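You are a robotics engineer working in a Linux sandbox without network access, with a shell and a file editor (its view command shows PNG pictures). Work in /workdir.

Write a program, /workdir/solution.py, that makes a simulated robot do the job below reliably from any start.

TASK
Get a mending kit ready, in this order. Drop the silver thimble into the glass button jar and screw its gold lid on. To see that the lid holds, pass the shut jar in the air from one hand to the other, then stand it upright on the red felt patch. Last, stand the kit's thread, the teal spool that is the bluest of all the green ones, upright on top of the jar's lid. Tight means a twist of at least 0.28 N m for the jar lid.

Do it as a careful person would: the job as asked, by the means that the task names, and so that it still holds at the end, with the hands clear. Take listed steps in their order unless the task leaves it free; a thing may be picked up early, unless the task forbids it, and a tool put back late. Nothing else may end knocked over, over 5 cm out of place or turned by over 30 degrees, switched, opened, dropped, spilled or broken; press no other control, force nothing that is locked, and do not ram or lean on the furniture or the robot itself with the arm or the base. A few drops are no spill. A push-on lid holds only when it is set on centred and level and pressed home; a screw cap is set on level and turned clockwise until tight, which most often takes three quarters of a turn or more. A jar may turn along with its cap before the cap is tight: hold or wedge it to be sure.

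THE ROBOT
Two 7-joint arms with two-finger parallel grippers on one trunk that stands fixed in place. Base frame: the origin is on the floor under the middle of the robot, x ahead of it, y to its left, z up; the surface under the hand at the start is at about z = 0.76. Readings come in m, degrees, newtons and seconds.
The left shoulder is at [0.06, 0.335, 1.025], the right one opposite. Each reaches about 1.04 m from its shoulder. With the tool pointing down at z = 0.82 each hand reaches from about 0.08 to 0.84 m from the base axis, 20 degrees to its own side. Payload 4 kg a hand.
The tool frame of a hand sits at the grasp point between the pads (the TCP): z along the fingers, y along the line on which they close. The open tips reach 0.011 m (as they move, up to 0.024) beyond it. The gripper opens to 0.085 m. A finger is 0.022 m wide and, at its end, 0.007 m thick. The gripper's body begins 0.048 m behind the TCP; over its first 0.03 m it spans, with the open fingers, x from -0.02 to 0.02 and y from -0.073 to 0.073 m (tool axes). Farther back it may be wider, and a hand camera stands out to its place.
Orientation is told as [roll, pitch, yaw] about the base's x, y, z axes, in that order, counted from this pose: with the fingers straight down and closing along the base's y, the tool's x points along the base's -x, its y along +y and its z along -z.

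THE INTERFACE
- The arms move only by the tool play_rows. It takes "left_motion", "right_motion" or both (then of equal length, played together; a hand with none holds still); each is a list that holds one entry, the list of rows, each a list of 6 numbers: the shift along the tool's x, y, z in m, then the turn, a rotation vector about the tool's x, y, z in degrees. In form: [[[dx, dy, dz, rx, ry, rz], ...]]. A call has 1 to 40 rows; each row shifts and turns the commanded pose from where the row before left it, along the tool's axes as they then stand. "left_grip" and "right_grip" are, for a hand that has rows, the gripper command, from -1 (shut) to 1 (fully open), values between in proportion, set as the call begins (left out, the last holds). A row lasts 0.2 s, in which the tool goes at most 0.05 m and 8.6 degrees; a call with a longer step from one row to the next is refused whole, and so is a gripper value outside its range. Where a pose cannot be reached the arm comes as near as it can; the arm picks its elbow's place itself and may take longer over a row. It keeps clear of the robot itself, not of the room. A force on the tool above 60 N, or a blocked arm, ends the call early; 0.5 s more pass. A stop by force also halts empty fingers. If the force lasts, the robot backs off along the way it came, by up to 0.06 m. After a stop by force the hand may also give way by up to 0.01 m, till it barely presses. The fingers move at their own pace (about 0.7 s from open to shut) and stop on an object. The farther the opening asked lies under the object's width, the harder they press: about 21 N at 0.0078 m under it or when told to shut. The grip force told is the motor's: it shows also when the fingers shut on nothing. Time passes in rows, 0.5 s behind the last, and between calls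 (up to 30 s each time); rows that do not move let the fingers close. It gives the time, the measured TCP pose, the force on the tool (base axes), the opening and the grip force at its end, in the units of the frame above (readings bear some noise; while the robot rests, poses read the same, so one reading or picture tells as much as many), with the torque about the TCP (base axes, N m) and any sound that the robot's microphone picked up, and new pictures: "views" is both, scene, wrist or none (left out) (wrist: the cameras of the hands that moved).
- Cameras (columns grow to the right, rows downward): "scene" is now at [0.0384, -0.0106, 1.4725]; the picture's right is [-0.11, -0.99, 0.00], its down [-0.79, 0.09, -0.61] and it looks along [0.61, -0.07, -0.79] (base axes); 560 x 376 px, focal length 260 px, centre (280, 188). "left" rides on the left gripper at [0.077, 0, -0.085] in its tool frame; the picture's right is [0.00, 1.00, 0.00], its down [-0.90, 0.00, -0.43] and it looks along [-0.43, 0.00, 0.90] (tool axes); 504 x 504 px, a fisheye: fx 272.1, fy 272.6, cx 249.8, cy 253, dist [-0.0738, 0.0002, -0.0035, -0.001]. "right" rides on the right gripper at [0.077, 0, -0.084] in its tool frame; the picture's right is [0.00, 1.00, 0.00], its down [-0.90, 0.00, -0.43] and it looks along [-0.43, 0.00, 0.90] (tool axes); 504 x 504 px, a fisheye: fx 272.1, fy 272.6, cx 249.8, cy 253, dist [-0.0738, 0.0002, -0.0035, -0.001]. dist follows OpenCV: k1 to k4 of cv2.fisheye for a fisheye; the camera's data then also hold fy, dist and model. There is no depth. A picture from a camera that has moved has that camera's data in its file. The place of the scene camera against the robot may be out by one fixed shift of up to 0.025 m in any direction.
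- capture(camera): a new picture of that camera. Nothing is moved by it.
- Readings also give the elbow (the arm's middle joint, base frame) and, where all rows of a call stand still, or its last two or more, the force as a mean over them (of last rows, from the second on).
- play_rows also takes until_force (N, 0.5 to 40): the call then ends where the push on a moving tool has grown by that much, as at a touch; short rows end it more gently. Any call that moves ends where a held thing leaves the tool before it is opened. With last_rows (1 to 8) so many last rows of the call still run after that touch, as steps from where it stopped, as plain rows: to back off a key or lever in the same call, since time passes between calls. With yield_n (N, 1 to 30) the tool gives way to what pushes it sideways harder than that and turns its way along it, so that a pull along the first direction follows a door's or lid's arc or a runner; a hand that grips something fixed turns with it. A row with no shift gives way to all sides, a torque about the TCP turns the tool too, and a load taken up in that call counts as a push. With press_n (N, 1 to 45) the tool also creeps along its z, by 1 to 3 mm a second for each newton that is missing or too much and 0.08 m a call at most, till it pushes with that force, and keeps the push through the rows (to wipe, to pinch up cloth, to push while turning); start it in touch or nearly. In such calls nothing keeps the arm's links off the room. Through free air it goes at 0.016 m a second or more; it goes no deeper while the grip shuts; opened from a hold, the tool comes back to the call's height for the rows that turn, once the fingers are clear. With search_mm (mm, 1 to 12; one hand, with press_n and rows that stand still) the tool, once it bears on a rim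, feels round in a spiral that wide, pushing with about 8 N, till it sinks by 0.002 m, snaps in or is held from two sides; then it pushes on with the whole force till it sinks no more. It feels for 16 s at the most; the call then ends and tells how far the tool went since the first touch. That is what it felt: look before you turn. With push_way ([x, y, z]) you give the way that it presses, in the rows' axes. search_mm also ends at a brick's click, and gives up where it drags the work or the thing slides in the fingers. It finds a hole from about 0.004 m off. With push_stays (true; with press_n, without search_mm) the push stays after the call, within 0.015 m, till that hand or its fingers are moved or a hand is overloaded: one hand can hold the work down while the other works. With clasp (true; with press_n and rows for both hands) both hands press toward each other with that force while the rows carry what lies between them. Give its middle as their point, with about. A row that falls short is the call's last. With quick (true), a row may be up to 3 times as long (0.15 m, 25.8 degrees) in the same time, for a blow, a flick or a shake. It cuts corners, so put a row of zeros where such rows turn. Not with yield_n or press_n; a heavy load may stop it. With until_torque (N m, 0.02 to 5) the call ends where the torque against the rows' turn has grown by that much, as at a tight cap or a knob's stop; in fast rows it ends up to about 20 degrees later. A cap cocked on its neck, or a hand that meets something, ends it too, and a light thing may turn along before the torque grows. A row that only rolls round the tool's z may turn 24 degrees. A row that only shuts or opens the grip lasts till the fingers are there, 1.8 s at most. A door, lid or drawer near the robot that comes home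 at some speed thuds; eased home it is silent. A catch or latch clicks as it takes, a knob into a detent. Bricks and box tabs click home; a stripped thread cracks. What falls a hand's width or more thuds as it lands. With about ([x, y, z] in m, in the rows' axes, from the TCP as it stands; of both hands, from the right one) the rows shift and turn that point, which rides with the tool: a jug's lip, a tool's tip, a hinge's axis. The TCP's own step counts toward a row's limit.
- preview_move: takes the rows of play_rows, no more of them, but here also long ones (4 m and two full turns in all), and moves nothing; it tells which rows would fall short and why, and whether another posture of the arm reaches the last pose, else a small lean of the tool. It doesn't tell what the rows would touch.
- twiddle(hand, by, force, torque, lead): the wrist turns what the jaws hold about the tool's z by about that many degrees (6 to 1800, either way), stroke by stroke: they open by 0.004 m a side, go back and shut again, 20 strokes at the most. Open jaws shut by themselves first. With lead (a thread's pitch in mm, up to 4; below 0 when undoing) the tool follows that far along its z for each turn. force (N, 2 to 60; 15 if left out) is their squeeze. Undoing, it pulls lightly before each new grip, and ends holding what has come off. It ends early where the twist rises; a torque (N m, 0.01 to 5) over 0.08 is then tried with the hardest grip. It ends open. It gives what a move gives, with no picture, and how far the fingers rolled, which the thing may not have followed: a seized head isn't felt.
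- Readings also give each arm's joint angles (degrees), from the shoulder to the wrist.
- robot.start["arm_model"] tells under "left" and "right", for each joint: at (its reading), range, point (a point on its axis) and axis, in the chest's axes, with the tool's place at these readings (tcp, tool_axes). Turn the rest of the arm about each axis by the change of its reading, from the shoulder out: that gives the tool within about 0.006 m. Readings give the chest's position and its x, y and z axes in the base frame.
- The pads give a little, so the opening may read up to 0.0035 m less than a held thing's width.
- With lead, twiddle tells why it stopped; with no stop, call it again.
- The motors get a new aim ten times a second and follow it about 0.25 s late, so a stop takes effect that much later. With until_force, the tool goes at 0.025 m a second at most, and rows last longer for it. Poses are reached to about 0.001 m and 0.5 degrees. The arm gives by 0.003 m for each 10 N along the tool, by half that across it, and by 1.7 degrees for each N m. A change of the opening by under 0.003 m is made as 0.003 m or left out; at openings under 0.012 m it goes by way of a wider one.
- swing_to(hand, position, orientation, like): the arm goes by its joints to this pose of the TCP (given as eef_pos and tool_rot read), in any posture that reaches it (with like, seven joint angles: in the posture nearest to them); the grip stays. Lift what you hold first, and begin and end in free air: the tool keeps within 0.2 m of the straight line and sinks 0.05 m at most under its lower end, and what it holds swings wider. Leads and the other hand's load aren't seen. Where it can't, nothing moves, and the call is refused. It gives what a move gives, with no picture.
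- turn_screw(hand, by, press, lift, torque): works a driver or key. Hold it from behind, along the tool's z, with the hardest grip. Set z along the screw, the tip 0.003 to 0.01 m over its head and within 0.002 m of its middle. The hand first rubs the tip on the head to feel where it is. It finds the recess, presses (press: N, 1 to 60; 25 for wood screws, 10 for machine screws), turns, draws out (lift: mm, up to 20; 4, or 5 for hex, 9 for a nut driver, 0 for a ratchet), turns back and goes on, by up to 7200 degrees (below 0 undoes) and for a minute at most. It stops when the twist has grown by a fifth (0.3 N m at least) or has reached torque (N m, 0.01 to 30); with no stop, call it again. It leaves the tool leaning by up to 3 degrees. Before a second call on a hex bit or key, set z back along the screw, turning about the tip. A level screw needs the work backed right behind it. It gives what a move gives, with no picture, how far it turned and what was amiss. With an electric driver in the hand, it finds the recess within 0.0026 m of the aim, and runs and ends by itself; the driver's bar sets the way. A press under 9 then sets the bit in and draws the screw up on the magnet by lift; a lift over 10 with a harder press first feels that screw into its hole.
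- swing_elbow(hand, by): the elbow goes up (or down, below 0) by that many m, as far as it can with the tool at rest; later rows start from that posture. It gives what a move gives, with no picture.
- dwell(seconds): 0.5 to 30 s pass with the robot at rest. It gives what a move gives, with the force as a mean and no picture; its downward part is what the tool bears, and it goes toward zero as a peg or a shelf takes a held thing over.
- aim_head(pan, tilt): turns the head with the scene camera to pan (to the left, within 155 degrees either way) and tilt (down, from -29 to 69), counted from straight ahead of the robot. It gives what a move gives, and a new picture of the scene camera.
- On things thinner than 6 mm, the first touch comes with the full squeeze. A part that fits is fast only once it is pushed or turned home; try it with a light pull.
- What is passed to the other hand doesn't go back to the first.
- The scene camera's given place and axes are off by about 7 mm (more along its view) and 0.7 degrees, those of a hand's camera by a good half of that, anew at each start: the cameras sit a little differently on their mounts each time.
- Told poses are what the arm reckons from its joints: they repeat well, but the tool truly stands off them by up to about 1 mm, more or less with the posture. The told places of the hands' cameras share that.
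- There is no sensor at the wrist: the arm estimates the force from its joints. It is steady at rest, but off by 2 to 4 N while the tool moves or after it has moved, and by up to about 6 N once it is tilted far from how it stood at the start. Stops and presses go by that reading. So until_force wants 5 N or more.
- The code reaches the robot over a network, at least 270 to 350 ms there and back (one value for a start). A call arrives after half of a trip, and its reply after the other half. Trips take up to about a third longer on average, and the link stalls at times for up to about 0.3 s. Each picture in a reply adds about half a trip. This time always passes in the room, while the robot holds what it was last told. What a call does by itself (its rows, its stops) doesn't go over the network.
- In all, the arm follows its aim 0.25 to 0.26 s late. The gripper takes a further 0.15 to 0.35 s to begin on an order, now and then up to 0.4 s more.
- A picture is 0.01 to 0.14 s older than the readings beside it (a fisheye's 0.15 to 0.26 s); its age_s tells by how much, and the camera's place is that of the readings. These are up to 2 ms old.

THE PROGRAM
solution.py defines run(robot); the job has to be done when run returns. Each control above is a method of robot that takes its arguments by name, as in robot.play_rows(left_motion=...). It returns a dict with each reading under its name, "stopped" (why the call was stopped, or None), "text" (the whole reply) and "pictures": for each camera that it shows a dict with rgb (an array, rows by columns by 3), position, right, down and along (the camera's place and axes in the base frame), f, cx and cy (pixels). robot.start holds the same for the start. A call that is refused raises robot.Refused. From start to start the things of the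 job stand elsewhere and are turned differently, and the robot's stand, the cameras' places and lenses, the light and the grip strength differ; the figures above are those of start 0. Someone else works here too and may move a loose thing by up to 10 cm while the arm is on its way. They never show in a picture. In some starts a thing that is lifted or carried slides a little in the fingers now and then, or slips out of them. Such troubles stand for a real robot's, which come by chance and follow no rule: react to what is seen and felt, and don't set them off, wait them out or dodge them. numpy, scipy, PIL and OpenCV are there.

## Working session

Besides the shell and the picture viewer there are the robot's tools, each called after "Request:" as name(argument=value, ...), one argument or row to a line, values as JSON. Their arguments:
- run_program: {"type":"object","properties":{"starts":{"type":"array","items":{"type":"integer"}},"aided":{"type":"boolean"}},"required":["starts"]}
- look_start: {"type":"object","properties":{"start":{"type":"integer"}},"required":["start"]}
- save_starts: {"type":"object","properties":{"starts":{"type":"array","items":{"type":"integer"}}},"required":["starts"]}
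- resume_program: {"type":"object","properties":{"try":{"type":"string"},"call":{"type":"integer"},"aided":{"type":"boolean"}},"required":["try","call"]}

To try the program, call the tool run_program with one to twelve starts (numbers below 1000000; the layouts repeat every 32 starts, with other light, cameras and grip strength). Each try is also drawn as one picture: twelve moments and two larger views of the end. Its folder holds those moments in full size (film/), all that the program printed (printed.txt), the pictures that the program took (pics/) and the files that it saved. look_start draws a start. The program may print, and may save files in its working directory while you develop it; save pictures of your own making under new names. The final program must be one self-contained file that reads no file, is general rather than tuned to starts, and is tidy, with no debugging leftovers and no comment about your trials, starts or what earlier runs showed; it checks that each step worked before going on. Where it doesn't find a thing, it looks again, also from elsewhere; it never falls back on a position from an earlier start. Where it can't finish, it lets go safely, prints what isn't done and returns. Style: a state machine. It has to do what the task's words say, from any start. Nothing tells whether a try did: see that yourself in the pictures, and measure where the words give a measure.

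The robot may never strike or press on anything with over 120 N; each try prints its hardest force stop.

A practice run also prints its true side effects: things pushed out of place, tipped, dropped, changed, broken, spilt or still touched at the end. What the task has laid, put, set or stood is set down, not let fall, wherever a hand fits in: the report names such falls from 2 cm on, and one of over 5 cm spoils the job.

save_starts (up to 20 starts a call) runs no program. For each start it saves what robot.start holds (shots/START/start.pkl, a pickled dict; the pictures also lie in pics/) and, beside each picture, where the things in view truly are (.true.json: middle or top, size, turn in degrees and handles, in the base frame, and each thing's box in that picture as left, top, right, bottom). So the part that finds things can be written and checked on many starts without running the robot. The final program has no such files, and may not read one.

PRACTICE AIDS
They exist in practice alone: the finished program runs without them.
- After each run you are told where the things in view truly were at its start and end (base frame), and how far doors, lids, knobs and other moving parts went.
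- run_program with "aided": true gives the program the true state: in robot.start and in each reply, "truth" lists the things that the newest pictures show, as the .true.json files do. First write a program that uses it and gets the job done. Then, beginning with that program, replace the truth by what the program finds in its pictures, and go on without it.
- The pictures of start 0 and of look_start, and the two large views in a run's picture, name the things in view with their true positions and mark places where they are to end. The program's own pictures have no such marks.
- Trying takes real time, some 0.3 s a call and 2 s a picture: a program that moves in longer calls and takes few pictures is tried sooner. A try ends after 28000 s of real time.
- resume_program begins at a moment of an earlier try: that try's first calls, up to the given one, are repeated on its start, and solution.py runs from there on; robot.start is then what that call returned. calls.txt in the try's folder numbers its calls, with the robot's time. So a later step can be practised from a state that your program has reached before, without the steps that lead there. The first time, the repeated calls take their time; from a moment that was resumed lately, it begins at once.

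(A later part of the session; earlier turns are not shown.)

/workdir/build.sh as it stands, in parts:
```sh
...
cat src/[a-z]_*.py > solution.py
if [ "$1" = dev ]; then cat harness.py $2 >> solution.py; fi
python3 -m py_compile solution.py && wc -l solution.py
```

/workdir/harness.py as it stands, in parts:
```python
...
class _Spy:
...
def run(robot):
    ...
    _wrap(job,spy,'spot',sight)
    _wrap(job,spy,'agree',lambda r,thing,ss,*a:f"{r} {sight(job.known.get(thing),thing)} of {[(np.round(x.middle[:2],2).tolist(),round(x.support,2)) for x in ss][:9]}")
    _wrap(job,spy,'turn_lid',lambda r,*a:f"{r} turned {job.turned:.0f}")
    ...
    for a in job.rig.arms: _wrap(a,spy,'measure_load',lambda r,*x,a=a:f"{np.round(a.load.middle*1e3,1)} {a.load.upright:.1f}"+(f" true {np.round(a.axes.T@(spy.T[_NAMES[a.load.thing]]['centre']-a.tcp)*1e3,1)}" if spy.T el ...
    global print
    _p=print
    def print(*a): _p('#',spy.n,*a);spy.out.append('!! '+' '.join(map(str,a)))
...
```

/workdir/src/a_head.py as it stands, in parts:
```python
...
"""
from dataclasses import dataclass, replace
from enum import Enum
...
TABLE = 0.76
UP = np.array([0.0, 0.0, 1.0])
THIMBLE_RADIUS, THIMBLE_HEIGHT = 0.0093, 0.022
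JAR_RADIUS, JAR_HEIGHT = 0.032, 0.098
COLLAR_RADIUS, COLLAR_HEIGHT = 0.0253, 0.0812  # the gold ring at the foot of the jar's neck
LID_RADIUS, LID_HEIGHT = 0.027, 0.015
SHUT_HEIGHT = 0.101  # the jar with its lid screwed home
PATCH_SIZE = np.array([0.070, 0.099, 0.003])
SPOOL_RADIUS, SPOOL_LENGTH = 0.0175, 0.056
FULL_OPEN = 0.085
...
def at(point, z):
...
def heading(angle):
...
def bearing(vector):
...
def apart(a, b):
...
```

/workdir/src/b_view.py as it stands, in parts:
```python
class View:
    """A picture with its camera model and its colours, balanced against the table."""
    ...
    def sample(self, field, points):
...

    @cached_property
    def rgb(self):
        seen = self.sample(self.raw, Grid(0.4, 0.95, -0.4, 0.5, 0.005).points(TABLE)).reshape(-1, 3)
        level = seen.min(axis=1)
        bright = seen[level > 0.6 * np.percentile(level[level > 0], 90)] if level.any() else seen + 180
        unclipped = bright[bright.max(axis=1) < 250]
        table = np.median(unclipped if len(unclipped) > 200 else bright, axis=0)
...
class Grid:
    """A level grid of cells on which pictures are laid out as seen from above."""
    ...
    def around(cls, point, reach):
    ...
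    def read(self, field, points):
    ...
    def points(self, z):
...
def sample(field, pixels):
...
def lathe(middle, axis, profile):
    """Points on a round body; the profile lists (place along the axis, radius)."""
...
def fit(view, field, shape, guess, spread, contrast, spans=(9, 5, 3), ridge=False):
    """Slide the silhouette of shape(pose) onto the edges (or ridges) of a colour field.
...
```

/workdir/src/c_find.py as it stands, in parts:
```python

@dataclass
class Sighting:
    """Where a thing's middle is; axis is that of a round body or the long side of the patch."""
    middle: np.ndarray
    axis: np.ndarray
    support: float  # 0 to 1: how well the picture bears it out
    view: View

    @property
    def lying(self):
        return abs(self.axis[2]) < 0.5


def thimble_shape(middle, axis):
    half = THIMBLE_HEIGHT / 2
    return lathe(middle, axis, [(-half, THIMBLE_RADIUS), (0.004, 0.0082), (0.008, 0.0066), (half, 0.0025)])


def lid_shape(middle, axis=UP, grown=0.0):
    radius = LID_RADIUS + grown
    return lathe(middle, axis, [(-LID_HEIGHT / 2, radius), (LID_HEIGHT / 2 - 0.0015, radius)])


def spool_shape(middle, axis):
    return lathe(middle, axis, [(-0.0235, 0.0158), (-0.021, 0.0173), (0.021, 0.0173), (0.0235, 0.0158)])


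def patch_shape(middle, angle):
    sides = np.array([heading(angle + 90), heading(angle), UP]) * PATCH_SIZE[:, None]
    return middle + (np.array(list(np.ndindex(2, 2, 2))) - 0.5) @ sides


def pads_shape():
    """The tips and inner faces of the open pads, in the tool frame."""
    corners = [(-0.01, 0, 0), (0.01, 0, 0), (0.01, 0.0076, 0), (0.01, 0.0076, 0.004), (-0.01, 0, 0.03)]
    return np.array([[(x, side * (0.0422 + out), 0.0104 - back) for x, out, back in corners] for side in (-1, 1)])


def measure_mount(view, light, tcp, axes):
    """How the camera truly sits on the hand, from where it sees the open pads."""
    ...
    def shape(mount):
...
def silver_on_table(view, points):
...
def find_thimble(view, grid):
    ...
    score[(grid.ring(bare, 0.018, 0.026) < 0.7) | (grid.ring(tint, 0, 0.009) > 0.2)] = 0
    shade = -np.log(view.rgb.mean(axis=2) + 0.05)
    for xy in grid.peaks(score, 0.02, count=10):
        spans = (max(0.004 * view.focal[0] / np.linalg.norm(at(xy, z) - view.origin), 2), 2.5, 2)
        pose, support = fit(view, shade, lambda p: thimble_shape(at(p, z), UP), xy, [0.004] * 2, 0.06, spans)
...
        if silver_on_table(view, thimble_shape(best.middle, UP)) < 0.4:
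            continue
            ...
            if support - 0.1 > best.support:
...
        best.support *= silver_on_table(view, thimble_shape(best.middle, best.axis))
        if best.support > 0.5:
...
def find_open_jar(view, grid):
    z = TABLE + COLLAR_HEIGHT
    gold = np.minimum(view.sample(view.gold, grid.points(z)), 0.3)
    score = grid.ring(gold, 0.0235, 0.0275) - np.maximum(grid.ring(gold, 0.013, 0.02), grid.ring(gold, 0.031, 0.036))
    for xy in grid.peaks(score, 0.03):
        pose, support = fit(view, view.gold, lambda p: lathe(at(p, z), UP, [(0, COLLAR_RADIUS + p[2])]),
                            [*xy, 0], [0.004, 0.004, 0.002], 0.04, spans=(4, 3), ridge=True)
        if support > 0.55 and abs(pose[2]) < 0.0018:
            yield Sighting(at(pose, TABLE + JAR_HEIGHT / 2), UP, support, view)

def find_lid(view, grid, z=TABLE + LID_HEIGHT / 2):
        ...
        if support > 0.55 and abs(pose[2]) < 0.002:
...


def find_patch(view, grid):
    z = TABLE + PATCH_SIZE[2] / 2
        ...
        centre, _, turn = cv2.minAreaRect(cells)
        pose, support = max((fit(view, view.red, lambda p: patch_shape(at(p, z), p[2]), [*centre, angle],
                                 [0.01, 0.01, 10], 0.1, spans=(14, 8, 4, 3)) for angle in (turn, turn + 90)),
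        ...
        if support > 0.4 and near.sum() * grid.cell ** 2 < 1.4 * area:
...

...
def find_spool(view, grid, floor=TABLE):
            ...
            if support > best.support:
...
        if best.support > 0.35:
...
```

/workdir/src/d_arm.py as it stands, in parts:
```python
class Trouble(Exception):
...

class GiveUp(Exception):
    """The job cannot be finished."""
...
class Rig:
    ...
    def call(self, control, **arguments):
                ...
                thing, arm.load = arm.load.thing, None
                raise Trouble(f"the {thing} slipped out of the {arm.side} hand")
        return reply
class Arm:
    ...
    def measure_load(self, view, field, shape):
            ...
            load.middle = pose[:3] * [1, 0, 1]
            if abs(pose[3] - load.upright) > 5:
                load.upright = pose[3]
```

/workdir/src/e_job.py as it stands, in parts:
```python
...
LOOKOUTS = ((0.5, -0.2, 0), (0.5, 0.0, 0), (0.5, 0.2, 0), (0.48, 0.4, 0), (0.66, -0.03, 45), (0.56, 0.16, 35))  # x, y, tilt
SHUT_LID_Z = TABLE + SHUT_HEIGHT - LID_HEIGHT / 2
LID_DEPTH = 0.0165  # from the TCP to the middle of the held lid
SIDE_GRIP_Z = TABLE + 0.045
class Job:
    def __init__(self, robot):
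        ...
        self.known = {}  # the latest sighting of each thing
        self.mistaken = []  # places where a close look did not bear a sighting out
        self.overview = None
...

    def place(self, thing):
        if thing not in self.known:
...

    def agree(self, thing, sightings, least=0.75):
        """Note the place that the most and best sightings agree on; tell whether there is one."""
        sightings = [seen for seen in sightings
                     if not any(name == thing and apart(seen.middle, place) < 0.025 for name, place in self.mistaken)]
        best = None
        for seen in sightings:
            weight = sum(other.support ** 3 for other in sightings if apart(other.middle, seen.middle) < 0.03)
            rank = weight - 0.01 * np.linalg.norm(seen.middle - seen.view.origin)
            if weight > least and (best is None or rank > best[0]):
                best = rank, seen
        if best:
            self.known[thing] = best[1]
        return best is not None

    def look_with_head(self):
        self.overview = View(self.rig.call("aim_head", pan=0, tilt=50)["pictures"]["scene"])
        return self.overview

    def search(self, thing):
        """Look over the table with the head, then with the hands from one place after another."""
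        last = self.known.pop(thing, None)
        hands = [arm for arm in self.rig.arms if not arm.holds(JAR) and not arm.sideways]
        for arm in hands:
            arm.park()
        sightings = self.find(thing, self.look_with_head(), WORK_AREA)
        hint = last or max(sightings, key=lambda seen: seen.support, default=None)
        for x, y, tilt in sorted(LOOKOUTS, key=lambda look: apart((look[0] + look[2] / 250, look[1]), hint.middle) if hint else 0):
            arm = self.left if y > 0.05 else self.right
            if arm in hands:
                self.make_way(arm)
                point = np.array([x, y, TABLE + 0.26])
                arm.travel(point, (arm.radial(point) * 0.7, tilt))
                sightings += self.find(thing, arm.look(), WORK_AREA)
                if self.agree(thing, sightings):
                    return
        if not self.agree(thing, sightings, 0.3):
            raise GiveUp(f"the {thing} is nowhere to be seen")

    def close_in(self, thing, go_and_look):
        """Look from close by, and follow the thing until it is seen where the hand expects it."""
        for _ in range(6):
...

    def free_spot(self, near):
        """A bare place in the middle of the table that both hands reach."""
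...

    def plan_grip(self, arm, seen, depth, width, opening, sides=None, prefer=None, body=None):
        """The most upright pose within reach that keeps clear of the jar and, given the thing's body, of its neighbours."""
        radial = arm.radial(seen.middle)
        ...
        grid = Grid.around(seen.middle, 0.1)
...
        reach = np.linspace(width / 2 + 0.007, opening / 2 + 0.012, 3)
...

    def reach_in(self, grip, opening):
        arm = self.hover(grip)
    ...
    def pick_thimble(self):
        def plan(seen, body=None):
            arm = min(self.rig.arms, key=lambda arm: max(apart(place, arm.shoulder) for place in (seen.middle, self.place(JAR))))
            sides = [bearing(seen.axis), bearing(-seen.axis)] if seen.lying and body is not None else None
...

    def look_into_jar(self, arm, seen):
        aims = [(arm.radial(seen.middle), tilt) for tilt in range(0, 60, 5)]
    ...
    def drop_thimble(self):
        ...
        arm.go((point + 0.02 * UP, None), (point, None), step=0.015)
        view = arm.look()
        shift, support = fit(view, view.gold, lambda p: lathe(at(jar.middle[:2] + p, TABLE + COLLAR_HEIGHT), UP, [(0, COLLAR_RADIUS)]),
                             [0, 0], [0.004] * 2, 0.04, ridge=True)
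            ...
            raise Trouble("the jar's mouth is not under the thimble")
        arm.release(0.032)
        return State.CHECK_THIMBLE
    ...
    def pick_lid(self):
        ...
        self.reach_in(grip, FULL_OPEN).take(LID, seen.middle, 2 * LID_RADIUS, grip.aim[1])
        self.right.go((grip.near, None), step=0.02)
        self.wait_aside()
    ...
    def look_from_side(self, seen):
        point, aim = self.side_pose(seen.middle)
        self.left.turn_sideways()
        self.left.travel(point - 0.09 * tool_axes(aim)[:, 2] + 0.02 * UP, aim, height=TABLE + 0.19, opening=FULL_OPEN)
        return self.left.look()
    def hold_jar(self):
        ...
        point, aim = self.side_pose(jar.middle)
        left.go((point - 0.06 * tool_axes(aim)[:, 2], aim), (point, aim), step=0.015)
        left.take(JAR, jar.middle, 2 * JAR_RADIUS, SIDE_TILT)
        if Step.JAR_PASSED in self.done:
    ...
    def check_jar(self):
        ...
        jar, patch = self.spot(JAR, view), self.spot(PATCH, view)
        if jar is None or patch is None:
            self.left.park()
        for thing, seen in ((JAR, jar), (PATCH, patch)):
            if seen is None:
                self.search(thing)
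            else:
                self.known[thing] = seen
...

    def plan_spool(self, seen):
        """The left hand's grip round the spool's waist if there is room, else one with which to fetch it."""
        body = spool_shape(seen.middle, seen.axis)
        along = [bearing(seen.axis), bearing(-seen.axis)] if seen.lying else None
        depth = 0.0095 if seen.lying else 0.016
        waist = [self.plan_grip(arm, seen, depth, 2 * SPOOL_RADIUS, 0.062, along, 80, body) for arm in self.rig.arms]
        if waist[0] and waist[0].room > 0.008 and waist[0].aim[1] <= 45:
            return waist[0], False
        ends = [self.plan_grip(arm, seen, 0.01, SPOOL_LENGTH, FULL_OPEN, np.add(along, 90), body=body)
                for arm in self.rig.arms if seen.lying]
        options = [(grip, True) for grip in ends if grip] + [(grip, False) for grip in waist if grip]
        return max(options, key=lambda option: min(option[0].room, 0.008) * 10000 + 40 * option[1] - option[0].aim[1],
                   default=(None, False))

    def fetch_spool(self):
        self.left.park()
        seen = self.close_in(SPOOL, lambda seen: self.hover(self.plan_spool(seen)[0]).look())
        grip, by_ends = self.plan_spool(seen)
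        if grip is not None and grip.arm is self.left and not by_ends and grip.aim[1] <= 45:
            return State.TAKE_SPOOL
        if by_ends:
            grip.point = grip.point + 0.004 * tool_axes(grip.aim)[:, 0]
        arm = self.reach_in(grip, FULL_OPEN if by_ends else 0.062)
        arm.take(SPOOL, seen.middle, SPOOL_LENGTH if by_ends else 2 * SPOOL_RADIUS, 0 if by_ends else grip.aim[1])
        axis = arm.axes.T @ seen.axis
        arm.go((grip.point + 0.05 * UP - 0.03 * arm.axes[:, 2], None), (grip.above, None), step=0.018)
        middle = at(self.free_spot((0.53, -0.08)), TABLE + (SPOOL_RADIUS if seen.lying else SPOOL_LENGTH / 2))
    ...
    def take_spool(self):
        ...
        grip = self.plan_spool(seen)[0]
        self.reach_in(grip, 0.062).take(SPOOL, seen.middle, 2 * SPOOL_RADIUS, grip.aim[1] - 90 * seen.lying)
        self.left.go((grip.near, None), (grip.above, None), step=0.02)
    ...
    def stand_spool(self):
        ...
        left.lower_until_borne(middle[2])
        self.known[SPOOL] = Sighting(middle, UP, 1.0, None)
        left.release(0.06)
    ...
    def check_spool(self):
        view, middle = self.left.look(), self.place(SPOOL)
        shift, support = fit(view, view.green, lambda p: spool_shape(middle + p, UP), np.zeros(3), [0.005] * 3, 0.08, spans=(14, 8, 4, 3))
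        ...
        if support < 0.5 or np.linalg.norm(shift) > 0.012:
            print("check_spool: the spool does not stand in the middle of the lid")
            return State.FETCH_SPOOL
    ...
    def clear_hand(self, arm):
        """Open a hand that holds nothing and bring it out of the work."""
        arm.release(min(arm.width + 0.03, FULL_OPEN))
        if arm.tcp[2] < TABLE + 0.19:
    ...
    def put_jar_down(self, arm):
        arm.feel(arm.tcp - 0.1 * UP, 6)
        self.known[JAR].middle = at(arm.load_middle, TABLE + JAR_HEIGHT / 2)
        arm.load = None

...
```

```bash
cd /workdir && python3 - <<'EOF'
def sub(s,a,b,n=1):
    assert s.count(a)>=1,a
    return s.replace(a,b)
s=open('src/b_view.py').read()
s=sub(s,'''    @cached_property
    def gold(self):''','''    @cached_property
    def shade(self):
        return -np.log(self.rgb.mean(axis=2) + 0.05)

    @cached_property
    def gold(self):''')
open('src/b_view.py','w').write(s)

s=open('src/c_find.py').read()
a=s.index('@dataclass');b=s.index('def thimble_shape')
s=s[:a]+'''@dataclass
class Sighting:
    """A thing as found in a view. The axis is that of a round body or the long side of the patch."""
    view: View
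    colour: str  # the view's field in which the shape shows
    shape: object  # gives the body's points from middle and axis
    middle: np.ndarray
    axis: np.ndarray
    support: float  # 0 to 1: how well the picture bears it out

    @property
    def lying(self):
        return abs(self.axis[2]) < 0.5

    @property
    def body(self):
        return self.shape(self.middle, self.axis)

    def still_in(self, view, within=0.005):
        """Whether another view shows the thing in the same place."""
        shift, support = fit(view, getattr(view, self.colour), lambda p: self.body + at(p, 0), [0, 0], [0.004] * 2,
                             0.05, spans=(12, 6, 4, 3), ridge=self.shape is collar_shape)
        DEBUG(f"still_in {np.round(shift * 1e3, 1)} {support:.2f}")
        return support > 0.3 and np.linalg.norm(shift) < within


def DEBUG(text):
    pass


def collar_shape(middle, axis=UP, grown=0.0):
    return lathe(middle, axis, [(COLLAR_HEIGHT - JAR_HEIGHT / 2, COLLAR_RADIUS + grown)])


def jar_lid_shape(middle, axis=UP):
    return lid_shape(middle + (SHUT_HEIGHT - JAR_HEIGHT / 2 - LID_HEIGHT / 2 + 0.002) * axis, axis)


'''+s[b:]
s=sub(s,'''def patch_shape(middle, angle):
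    sides = np.array([heading(angle + 90), heading(angle), UP]) * PATCH_SIZE[:, None]''','''def patch_shape(middle, axis):
    sides = np.array([np.cross(UP, axis), axis, UP]) * PATCH_SIZE[:, None]''')
s=sub(s,"patch_shape(at(p, z), p[2])","patch_shape(at(p, z), heading(p[2]))")
s=sub(s,"    shade = -np.log(view.rgb.mean(axis=2) + 0.05)\n","").replace("fit(view, shade,","fit(view, view.shade,")
s=sub(s,'''        best = Sighting(at(pose, z), UP, support, view)
        if silver_on_table(view, thimble_shape(best.middle, UP)) < 0.4:''','''        best = Sighting(view, "shade", thimble_shape, at(pose, z), UP, support)
        if silver_on_table(view, best.body) < 0.4:''')
s=sub(s,"best = Sighting(at(pose, low), heading(pose[2]), support - 0.1, view)","best = replace(best, middle=at(pose, low), axis=heading(pose[2]), support=support - 0.1)")
s=sub(s,"silver_on_table(view, thimble_shape(best.middle, best.axis))","silver_on_table(view, best.body)")
s=sub(s,'''    z = TABLE + COLLAR_HEIGHT
    gold = np.minimum(view.sample(view.gold, grid.points(z)), 0.3)''','''    z = TABLE + JAR_HEIGHT / 2
    gold = np.minimum(view.sample(view.gold, grid.points(TABLE + COLLAR_HEIGHT)), 0.3)''')
s=sub(s,"lathe(at(p, z), UP, [(0, COLLAR_RADIUS + p[2])])","collar_shape(at(p, z), UP, p[2])")
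s=sub(s,"Sighting(at(pose, TABLE + JAR_HEIGHT / 2), UP, support, view)",'Sighting(view, "gold", collar_shape, at(pose, z), UP, support)')
s=sub(s,"            yield Sighting(at(pose, z), UP, support, view)",'            yield Sighting(view, "gold", lid_shape, at(pose, z), UP, support)')
s=sub(s,"yield Sighting(at(pose, z), heading(pose[2]), support, view)",'yield Sighting(view, "red", patch_shape, at(pose, z), heading(pose[2]), support)')
s=sub(s,"best = Sighting(at(pose, z), UP, support, view)",'best = Sighting(view, "green", spool_shape, at(pose, z), UP, support)')
s=sub(s,"best = Sighting(at(pose, z), heading(pose[2]), support, view)","best = replace(best, middle=at(pose, z), axis=heading(pose[2]), support=support)")
s=sub(s,'''def find_patch(''','''def find_shut_jar(view, grid):
    for lid in find_lid(view, grid, SHUT_LID_Z + 0.002):
        yield replace(lid, shape=jar_lid_shape, middle=at(lid.middle, TABLE + JAR_HEIGHT / 2))


def find_patch(''')
open('src/c_find.py','w').write(s)

s=open('src/a_head.py').read()
s=sub(s,"PATCH_SIZE =","SHUT_LID_Z = TABLE + SHUT_HEIGHT - LID_HEIGHT / 2\nPATCH_SIZE =")
open('src/a_head.py','w').write(s)

s=open('src/d_arm.py').read()
s=sub(s,'''class GiveUp(''','''class Slip(Trouble):
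    def __init__(self, thing, place):
        super().__init__(f"the {thing} slipped out of the fingers")
        self.thing, self.place = thing, place


class GiveUp(''')
s=sub(s,'''raise Trouble(f"the {thing} slipped out of the {arm.side} hand")''','raise Slip(thing, arm.tcp)')
s=sub(s,"if abs(pose[3] - load.upright) > 5:","if abs(pose[3] - load.upright) > 10:")
open('src/d_arm.py','w').write(s)

s=open('src/e_job.py').read()
s=sub(s,"SHUT_LID_Z = TABLE + SHUT_HEIGHT - LID_HEIGHT / 2\n","")
a=s.index("        self.mistaken = []");b=s.index("    def place(")
s=s[:a]+'''        self.lost_at = {}  # where a thing was when it went missing
        self.mistaken = []  # (thing, place) where a close look did not bear a sighting out
        self.overview = None
        self.empty_jar = None
        self.turned = 0.0

    def run(self):
        state, visits = State.SURVEY, Counter()
        try:
            while state is not State.DONE:
                visits[state] += 1
                if visits[state] > (14 if state is State.RECOVER else 8):
                    raise GiveUp(f"{state.value} was tried too often")
                try:
                    state = getattr(self, state.value)()
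                except Trouble as trouble:
                    print(f"{state.value}: {trouble}")
                    if isinstance(trouble, Slip):
                        self.lose(trouble.thing, trouble.place)
                    state = State.RECOVER
            print("The mending kit is ready.")
        except GiveUp as reason:
            self.let_go()
            print(f"Stopped: {reason}. Not done: " + ", ".join(step.value for step in Step if step not in self.done))

    # Finding things

    def find(self, thing, view, grid):
        finder = {THIMBLE: find_thimble, PATCH: find_patch, LID: find_lid, SPOOL: find_spool,
                  JAR: find_shut_jar if Step.LID_ON in self.done else find_open_jar}[thing]
        on_jar = {LID: SHUT_LID_Z + 0.006, SPOOL: TABLE + PATCH_SIZE[2] + SHUT_HEIGHT}.get(thing)
        if on_jar and JAR in self.known and thing in self.lost_at and apart(self.place(JAR), view.origin) < 0.25:
            found = [seen for seen in finder(view, Grid.around(self.place(JAR), 0.06), on_jar)
                     if apart(seen.middle, self.place(JAR)) < LID_RADIUS]
            if found:
                return found
        return list(finder(view, grid))

    def lose(self, thing, place):
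        self.known.pop(thing, None)
        self.lost_at[thing] = place

'''+s[b:]
a=s.index("    def agree(");b=s.index("    def free_spot(")
s=s[:a]+'''    def agree(self, thing, sightings, least=0.75):
        """Note the place that the most and best sightings agree on; tell whether there is one."""
        def weight(seen):
            doubts = sum(name == thing and apart(seen.middle, place) < 0.025 for name, place in self.mistaken)
            return 0.5 ** doubts * sum(other.support ** 3 for other in sightings if apart(other.middle, seen.middle) < 0.03)

        best = max(sightings, key=lambda seen: weight(seen) - 0.01 * np.linalg.norm(seen.middle - seen.view.origin), default=None)
        if best is None or weight(best) < least:
            return False
        self.known[thing] = best
        return True

    def look_with_head(self):
        self.overview = View(self.rig.call("aim_head", pan=0, tilt=50)["pictures"]["scene"])
        return self.overview

    def search(self, thing):
        """Look over the table with the head, then with the hands from one place after another."""
        hands = [arm for arm in reversed(self.rig.arms) if not arm.holds(JAR)]
        for arm in hands:
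            arm.park()
        sightings = self.find(thing, self.look_with_head(), WORK_AREA)
        hint = self.lost_at.get(thing, max(sightings, key=lambda seen: seen.support).middle if sightings else (0.5, 0.0))
        for x, y, tilt in sorted(LOOKOUTS, key=lambda lookout: apart((lookout[0] + lookout[2] / 250, lookout[1]), hint)):
            arm, point = self.left if y > 0.05 else self.right, np.array([x, y, TABLE + 0.26])
            if arm in hands:
                arm.travel(point, (0.7 * arm.radial(point), tilt))
                sightings += self.find(thing, arm.look(), WORK_AREA)
                arm.park()
                if self.agree(thing, sightings):
                    return
        if not self.agree(thing, sightings, 0.25):
            raise GiveUp(f"the {thing} is nowhere to be seen")

    def close_in(self, thing, go_and_look):
        """Look from close by, and follow the thing until it is seen where the hand expects it."""
        for _ in range(6):
            place = self.place(thing)
            seen = self.spot(thing, go_and_look(self.known[thing]))
            if seen is None:
                self.mistaken.append((thing, place))
                self.lose(thing, place)
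                continue
            self.known[thing] = seen
            if np.linalg.norm(seen.middle - place) < 0.02:
                return seen
        raise Trouble(f"the {thing} was not seen where it was expected")

'''+s[b:]
s=sub(s,"sides=None, prefer=None, body=None):","sides=None, prefer=None):")
s=sub(s,"keeps clear of the jar and, given the thing's body, of its neighbours.","keeps clear of the jar and of the thing's neighbours.")
s=sub(s,"clear = None if body is None or seen.view is None or floor > TABLE else clearance_map(seen.view, grid, body)","clear = clearance_map(seen.view, grid, seen.body) if floor == TABLE and seen.view else None")
a=s.index("    def reach_in(");b=s.index("    def look_into_jar(")
s=s[:a]+'''    def reach_in(self, grip, opening, seen):
        """Bring the open fingers round the thing, unless a last look shows that it has gone."""
        arm = self.hover(grip)
        arm.go((grip.point - 0.04 * arm.axes[:, 2], grip.aim), step=0.012, opening=opening)
        if not seen.still_in(arm.look()):
            arm.go((grip.near, None), opening=FULL_OPEN)
            return False
        if arm.feel(grip.point, 12, step=0.005):
            raise Trouble(f"the {arm.side} hand met something on its way in")
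        return True

    # States

    def survey(self):
        def look_from_above(seen):
            self.left.travel(at(seen.middle, TABLE + 0.2) - 0.03 * heading(0), (0, 0))
            return self.left.look()

        views = []
        for arm in self.rig.arms:
            arm.park()
        for arm in self.rig.arms:
            views += [arm.look(), View(self.rig.robot.start["pictures"][arm.side], arm.mount)]
        views.append(self.look_with_head())
        for thing in (JAR, THIMBLE, LID, PATCH):
            self.agree(thing, [seen for view in views for seen in self.find(thing, view, WORK_AREA)])
        self.close_in(PATCH, look_from_above)
        return State.PICK_THIMBLE

    def pick_thimble(self):
        def plan(seen):
            arm = min(self.rig.arms, key=lambda arm: max(apart(place, arm.shoulder) for place in (seen.middle, self.place(JAR))))
            sides = [bearing(seen.axis), bearing(-seen.axis)] if seen.lying else None
            return (self.plan_grip(arm, seen, 0.016, 2 * THIMBLE_RADIUS, 0.045, sides)
                    or self.plan_grip(arm, seen, 0.016, 2 * THIMBLE_RADIUS, 0.045))

        seen = self.close_in(THIMBLE, lambda seen: self.hover(plan(seen)).look())
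        grip = plan(seen)
        if not self.reach_in(grip, 0.045, seen):
            return State.PICK_THIMBLE
        grip.arm.take(THIMBLE, seen.middle, 2 * THIMBLE_RADIUS, 0)
        grip.arm.go((grip.near, None), (grip.above, None), step=0.02)
        return State.DROP_THIMBLE

'''+s[b:]
a=s.index("        view = arm.look()\n        shift, support");b=s.index("        arm.release(0.032)")
s=s[:a]+'''        if not jar.still_in(arm.look()):
            self.empty_jar = None
            return State.DROP_THIMBLE
'''+s[b:]
a=s.index("        def plan(seen, body=None):\n            return self.plan_grip(self.right");b=s.index("        self.right.go((grip.near, None), step=0.02)")
s=s[:a]+'''        def plan(seen):
            return self.plan_grip(self.right, seen, LID_DEPTH, 2 * LID_RADIUS, FULL_OPEN, prefer=-30)

        seen = self.close_in(LID, lambda seen: self.hover(plan(seen)).look())
        grip = plan(seen)
        if not self.reach_in(grip, FULL_OPEN, seen):
            return State.PICK_LID
        self.right.take(LID, seen.middle, 2 * LID_RADIUS, grip.aim[1])
'''+s[b:]
s=sub(s,'''        self.left.turn_sideways()
        self.left.travel(''','''        if self.right.holds(LID) and apart(self.right.tcp, point) < 0.15:
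            self.wait_aside()
        self.left.turn_sideways()
        self.left.travel(''')
s=sub(s,'''        left.go((point - 0.06 * tool_axes(aim)[:, 2], aim), (point, aim), step=0.015)
        left.take(JAR, jar.middle,''','''        left.go((point - 0.048 * tool_axes(aim)[:, 2], aim), step=0.012)
        if not jar.still_in(left.look(), within=0.007):
            left.withdraw(0.045)
            return State.HOLD_JAR
        left.go((point, aim), step=0.012)
        left.take(JAR, jar.middle,''')
s=sub(s,'''        if jar is None or patch is None:
            self.left.park()
        for thing, seen in ((JAR, jar), (PATCH, patch)):
            if seen is None:
                self.search(thing)
''','''        for thing, seen in ((JAR, jar), (PATCH, patch)):
            if seen is None:
                self.lose(thing, self.place(thing))
''')
a=s.index("    def plan_spool(");b=s.index("        arm.take(SPOOL")
s=s[:a]+'''    def plan_spool(self, seen):
        """A grip on the spool and its kind: the left hand's round the waist if there is room, else one to fetch it with."""
        along = [bearing(seen.axis), bearing(-seen.axis)] if seen.lying else None
        waist = [self.plan_grip(arm, seen, 0.0095 if seen.lying else 0.016, 2 * SPOOL_RADIUS, 0.062, along, prefer=80)
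                 for arm in self.rig.arms]
        if waist[0] and waist[0].room > 0.008 and waist[0].aim[1] <= 45:
            return waist[0], "direct"
        ends = [self.plan_grip(arm, seen, 0.01, SPOOL_LENGTH, FULL_OPEN, np.add(along, 90)) for arm in self.rig.arms if seen.lying]
        for kind, grips in (("ends", ends), ("waist", waist)):
            if any(grips):
                return min(filter(None, grips), key=lambda grip: grip.aim[1]), kind
        return None, None

    def fetch_spool(self):
        self.left.turn_down()
        seen = self.close_in(SPOOL, lambda seen: self.hover(self.plan_spool(seen)[0]).look())
        grip, kind = self.plan_spool(seen)
        if kind == "direct":
            return State.TAKE_SPOOL
        by_ends = kind == "ends"
        if by_ends:
            grip.point = grip.point + 0.004 * tool_axes(grip.aim)[:, 0]
        if not self.reach_in(grip, FULL_OPEN if by_ends else 0.062, seen):
            return State.FETCH_SPOOL
        arm = grip.arm
'''+s[b:]
s=sub(s,'''        self.reach_in(grip, 0.062).take(SPOOL''','''        if not self.reach_in(grip, 0.062, seen):
            return State.FETCH_SPOOL
        self.left.take(SPOOL''')
s=sub(s,"self.known[SPOOL] = Sighting(middle, UP, 1.0, None)","self.known[SPOOL] = replace(self.known[SPOOL], middle=middle, axis=UP, view=None)")
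a=s.index("        view, middle = self.left.look(), self.place(SPOOL)");b=s.index("            print(\"check_spool")
s=s[:a]+'''        stands = self.known[SPOOL].still_in(self.left.look(), within=0.01)
        self.left.park()
        if not stands:
            self.lose(SPOOL, self.place(SPOOL))
'''+s[b:]
s=sub(s,"arm.release(min(arm.width + 0.03, FULL_OPEN))","arm.release(min(arm.width + (0.03 if arm.sideways else 0.016), FULL_OPEN))")
s=sub(s,'''        self.known[JAR].middle = at(arm.load_middle, TABLE + JAR_HEIGHT / 2)
        arm.load = None''','''        self.known[JAR].middle = at(arm.load_middle, TABLE + JAR_HEIGHT / 2)
        arm.load = None''')
open('src/e_job.py','w').write(s)
s=open('src/a_head.py').read()
s=sub(s,"from dataclasses","from collections import Counter\nfrom dataclasses")
open('src/a_head.py','w').write(s)
s=open('harness.py').read()
s=sub(s,"    global print\n","    global print,DEBUG\n    DEBUG=lambda t:spy.out.append('   '+t)\n")
s=sub(s,"round(x.support,2))","round(float(x.support),2))")
open('harness.py','w').write(s)
EOF
./build.sh dev
cat > summ.py <<'EOF'
import sys,re,glob
pat=re.compile(sys.argv[2] if len(sys.argv)>2 else r'^(!!|   (still|turn_lid|spot|measure))')
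for d in sorted(glob.glob('runs/'+sys.argv[1]+'*'),key=lambda d:(d[:8],int(d.split('start')[1]))):
    print('--',d[5:])
    print('\n'.join(l[:200] for l in open(d+'/out.txt').read().split('\n') if pat.search(l)))
EOF
```

```text
1354 solution.py
```

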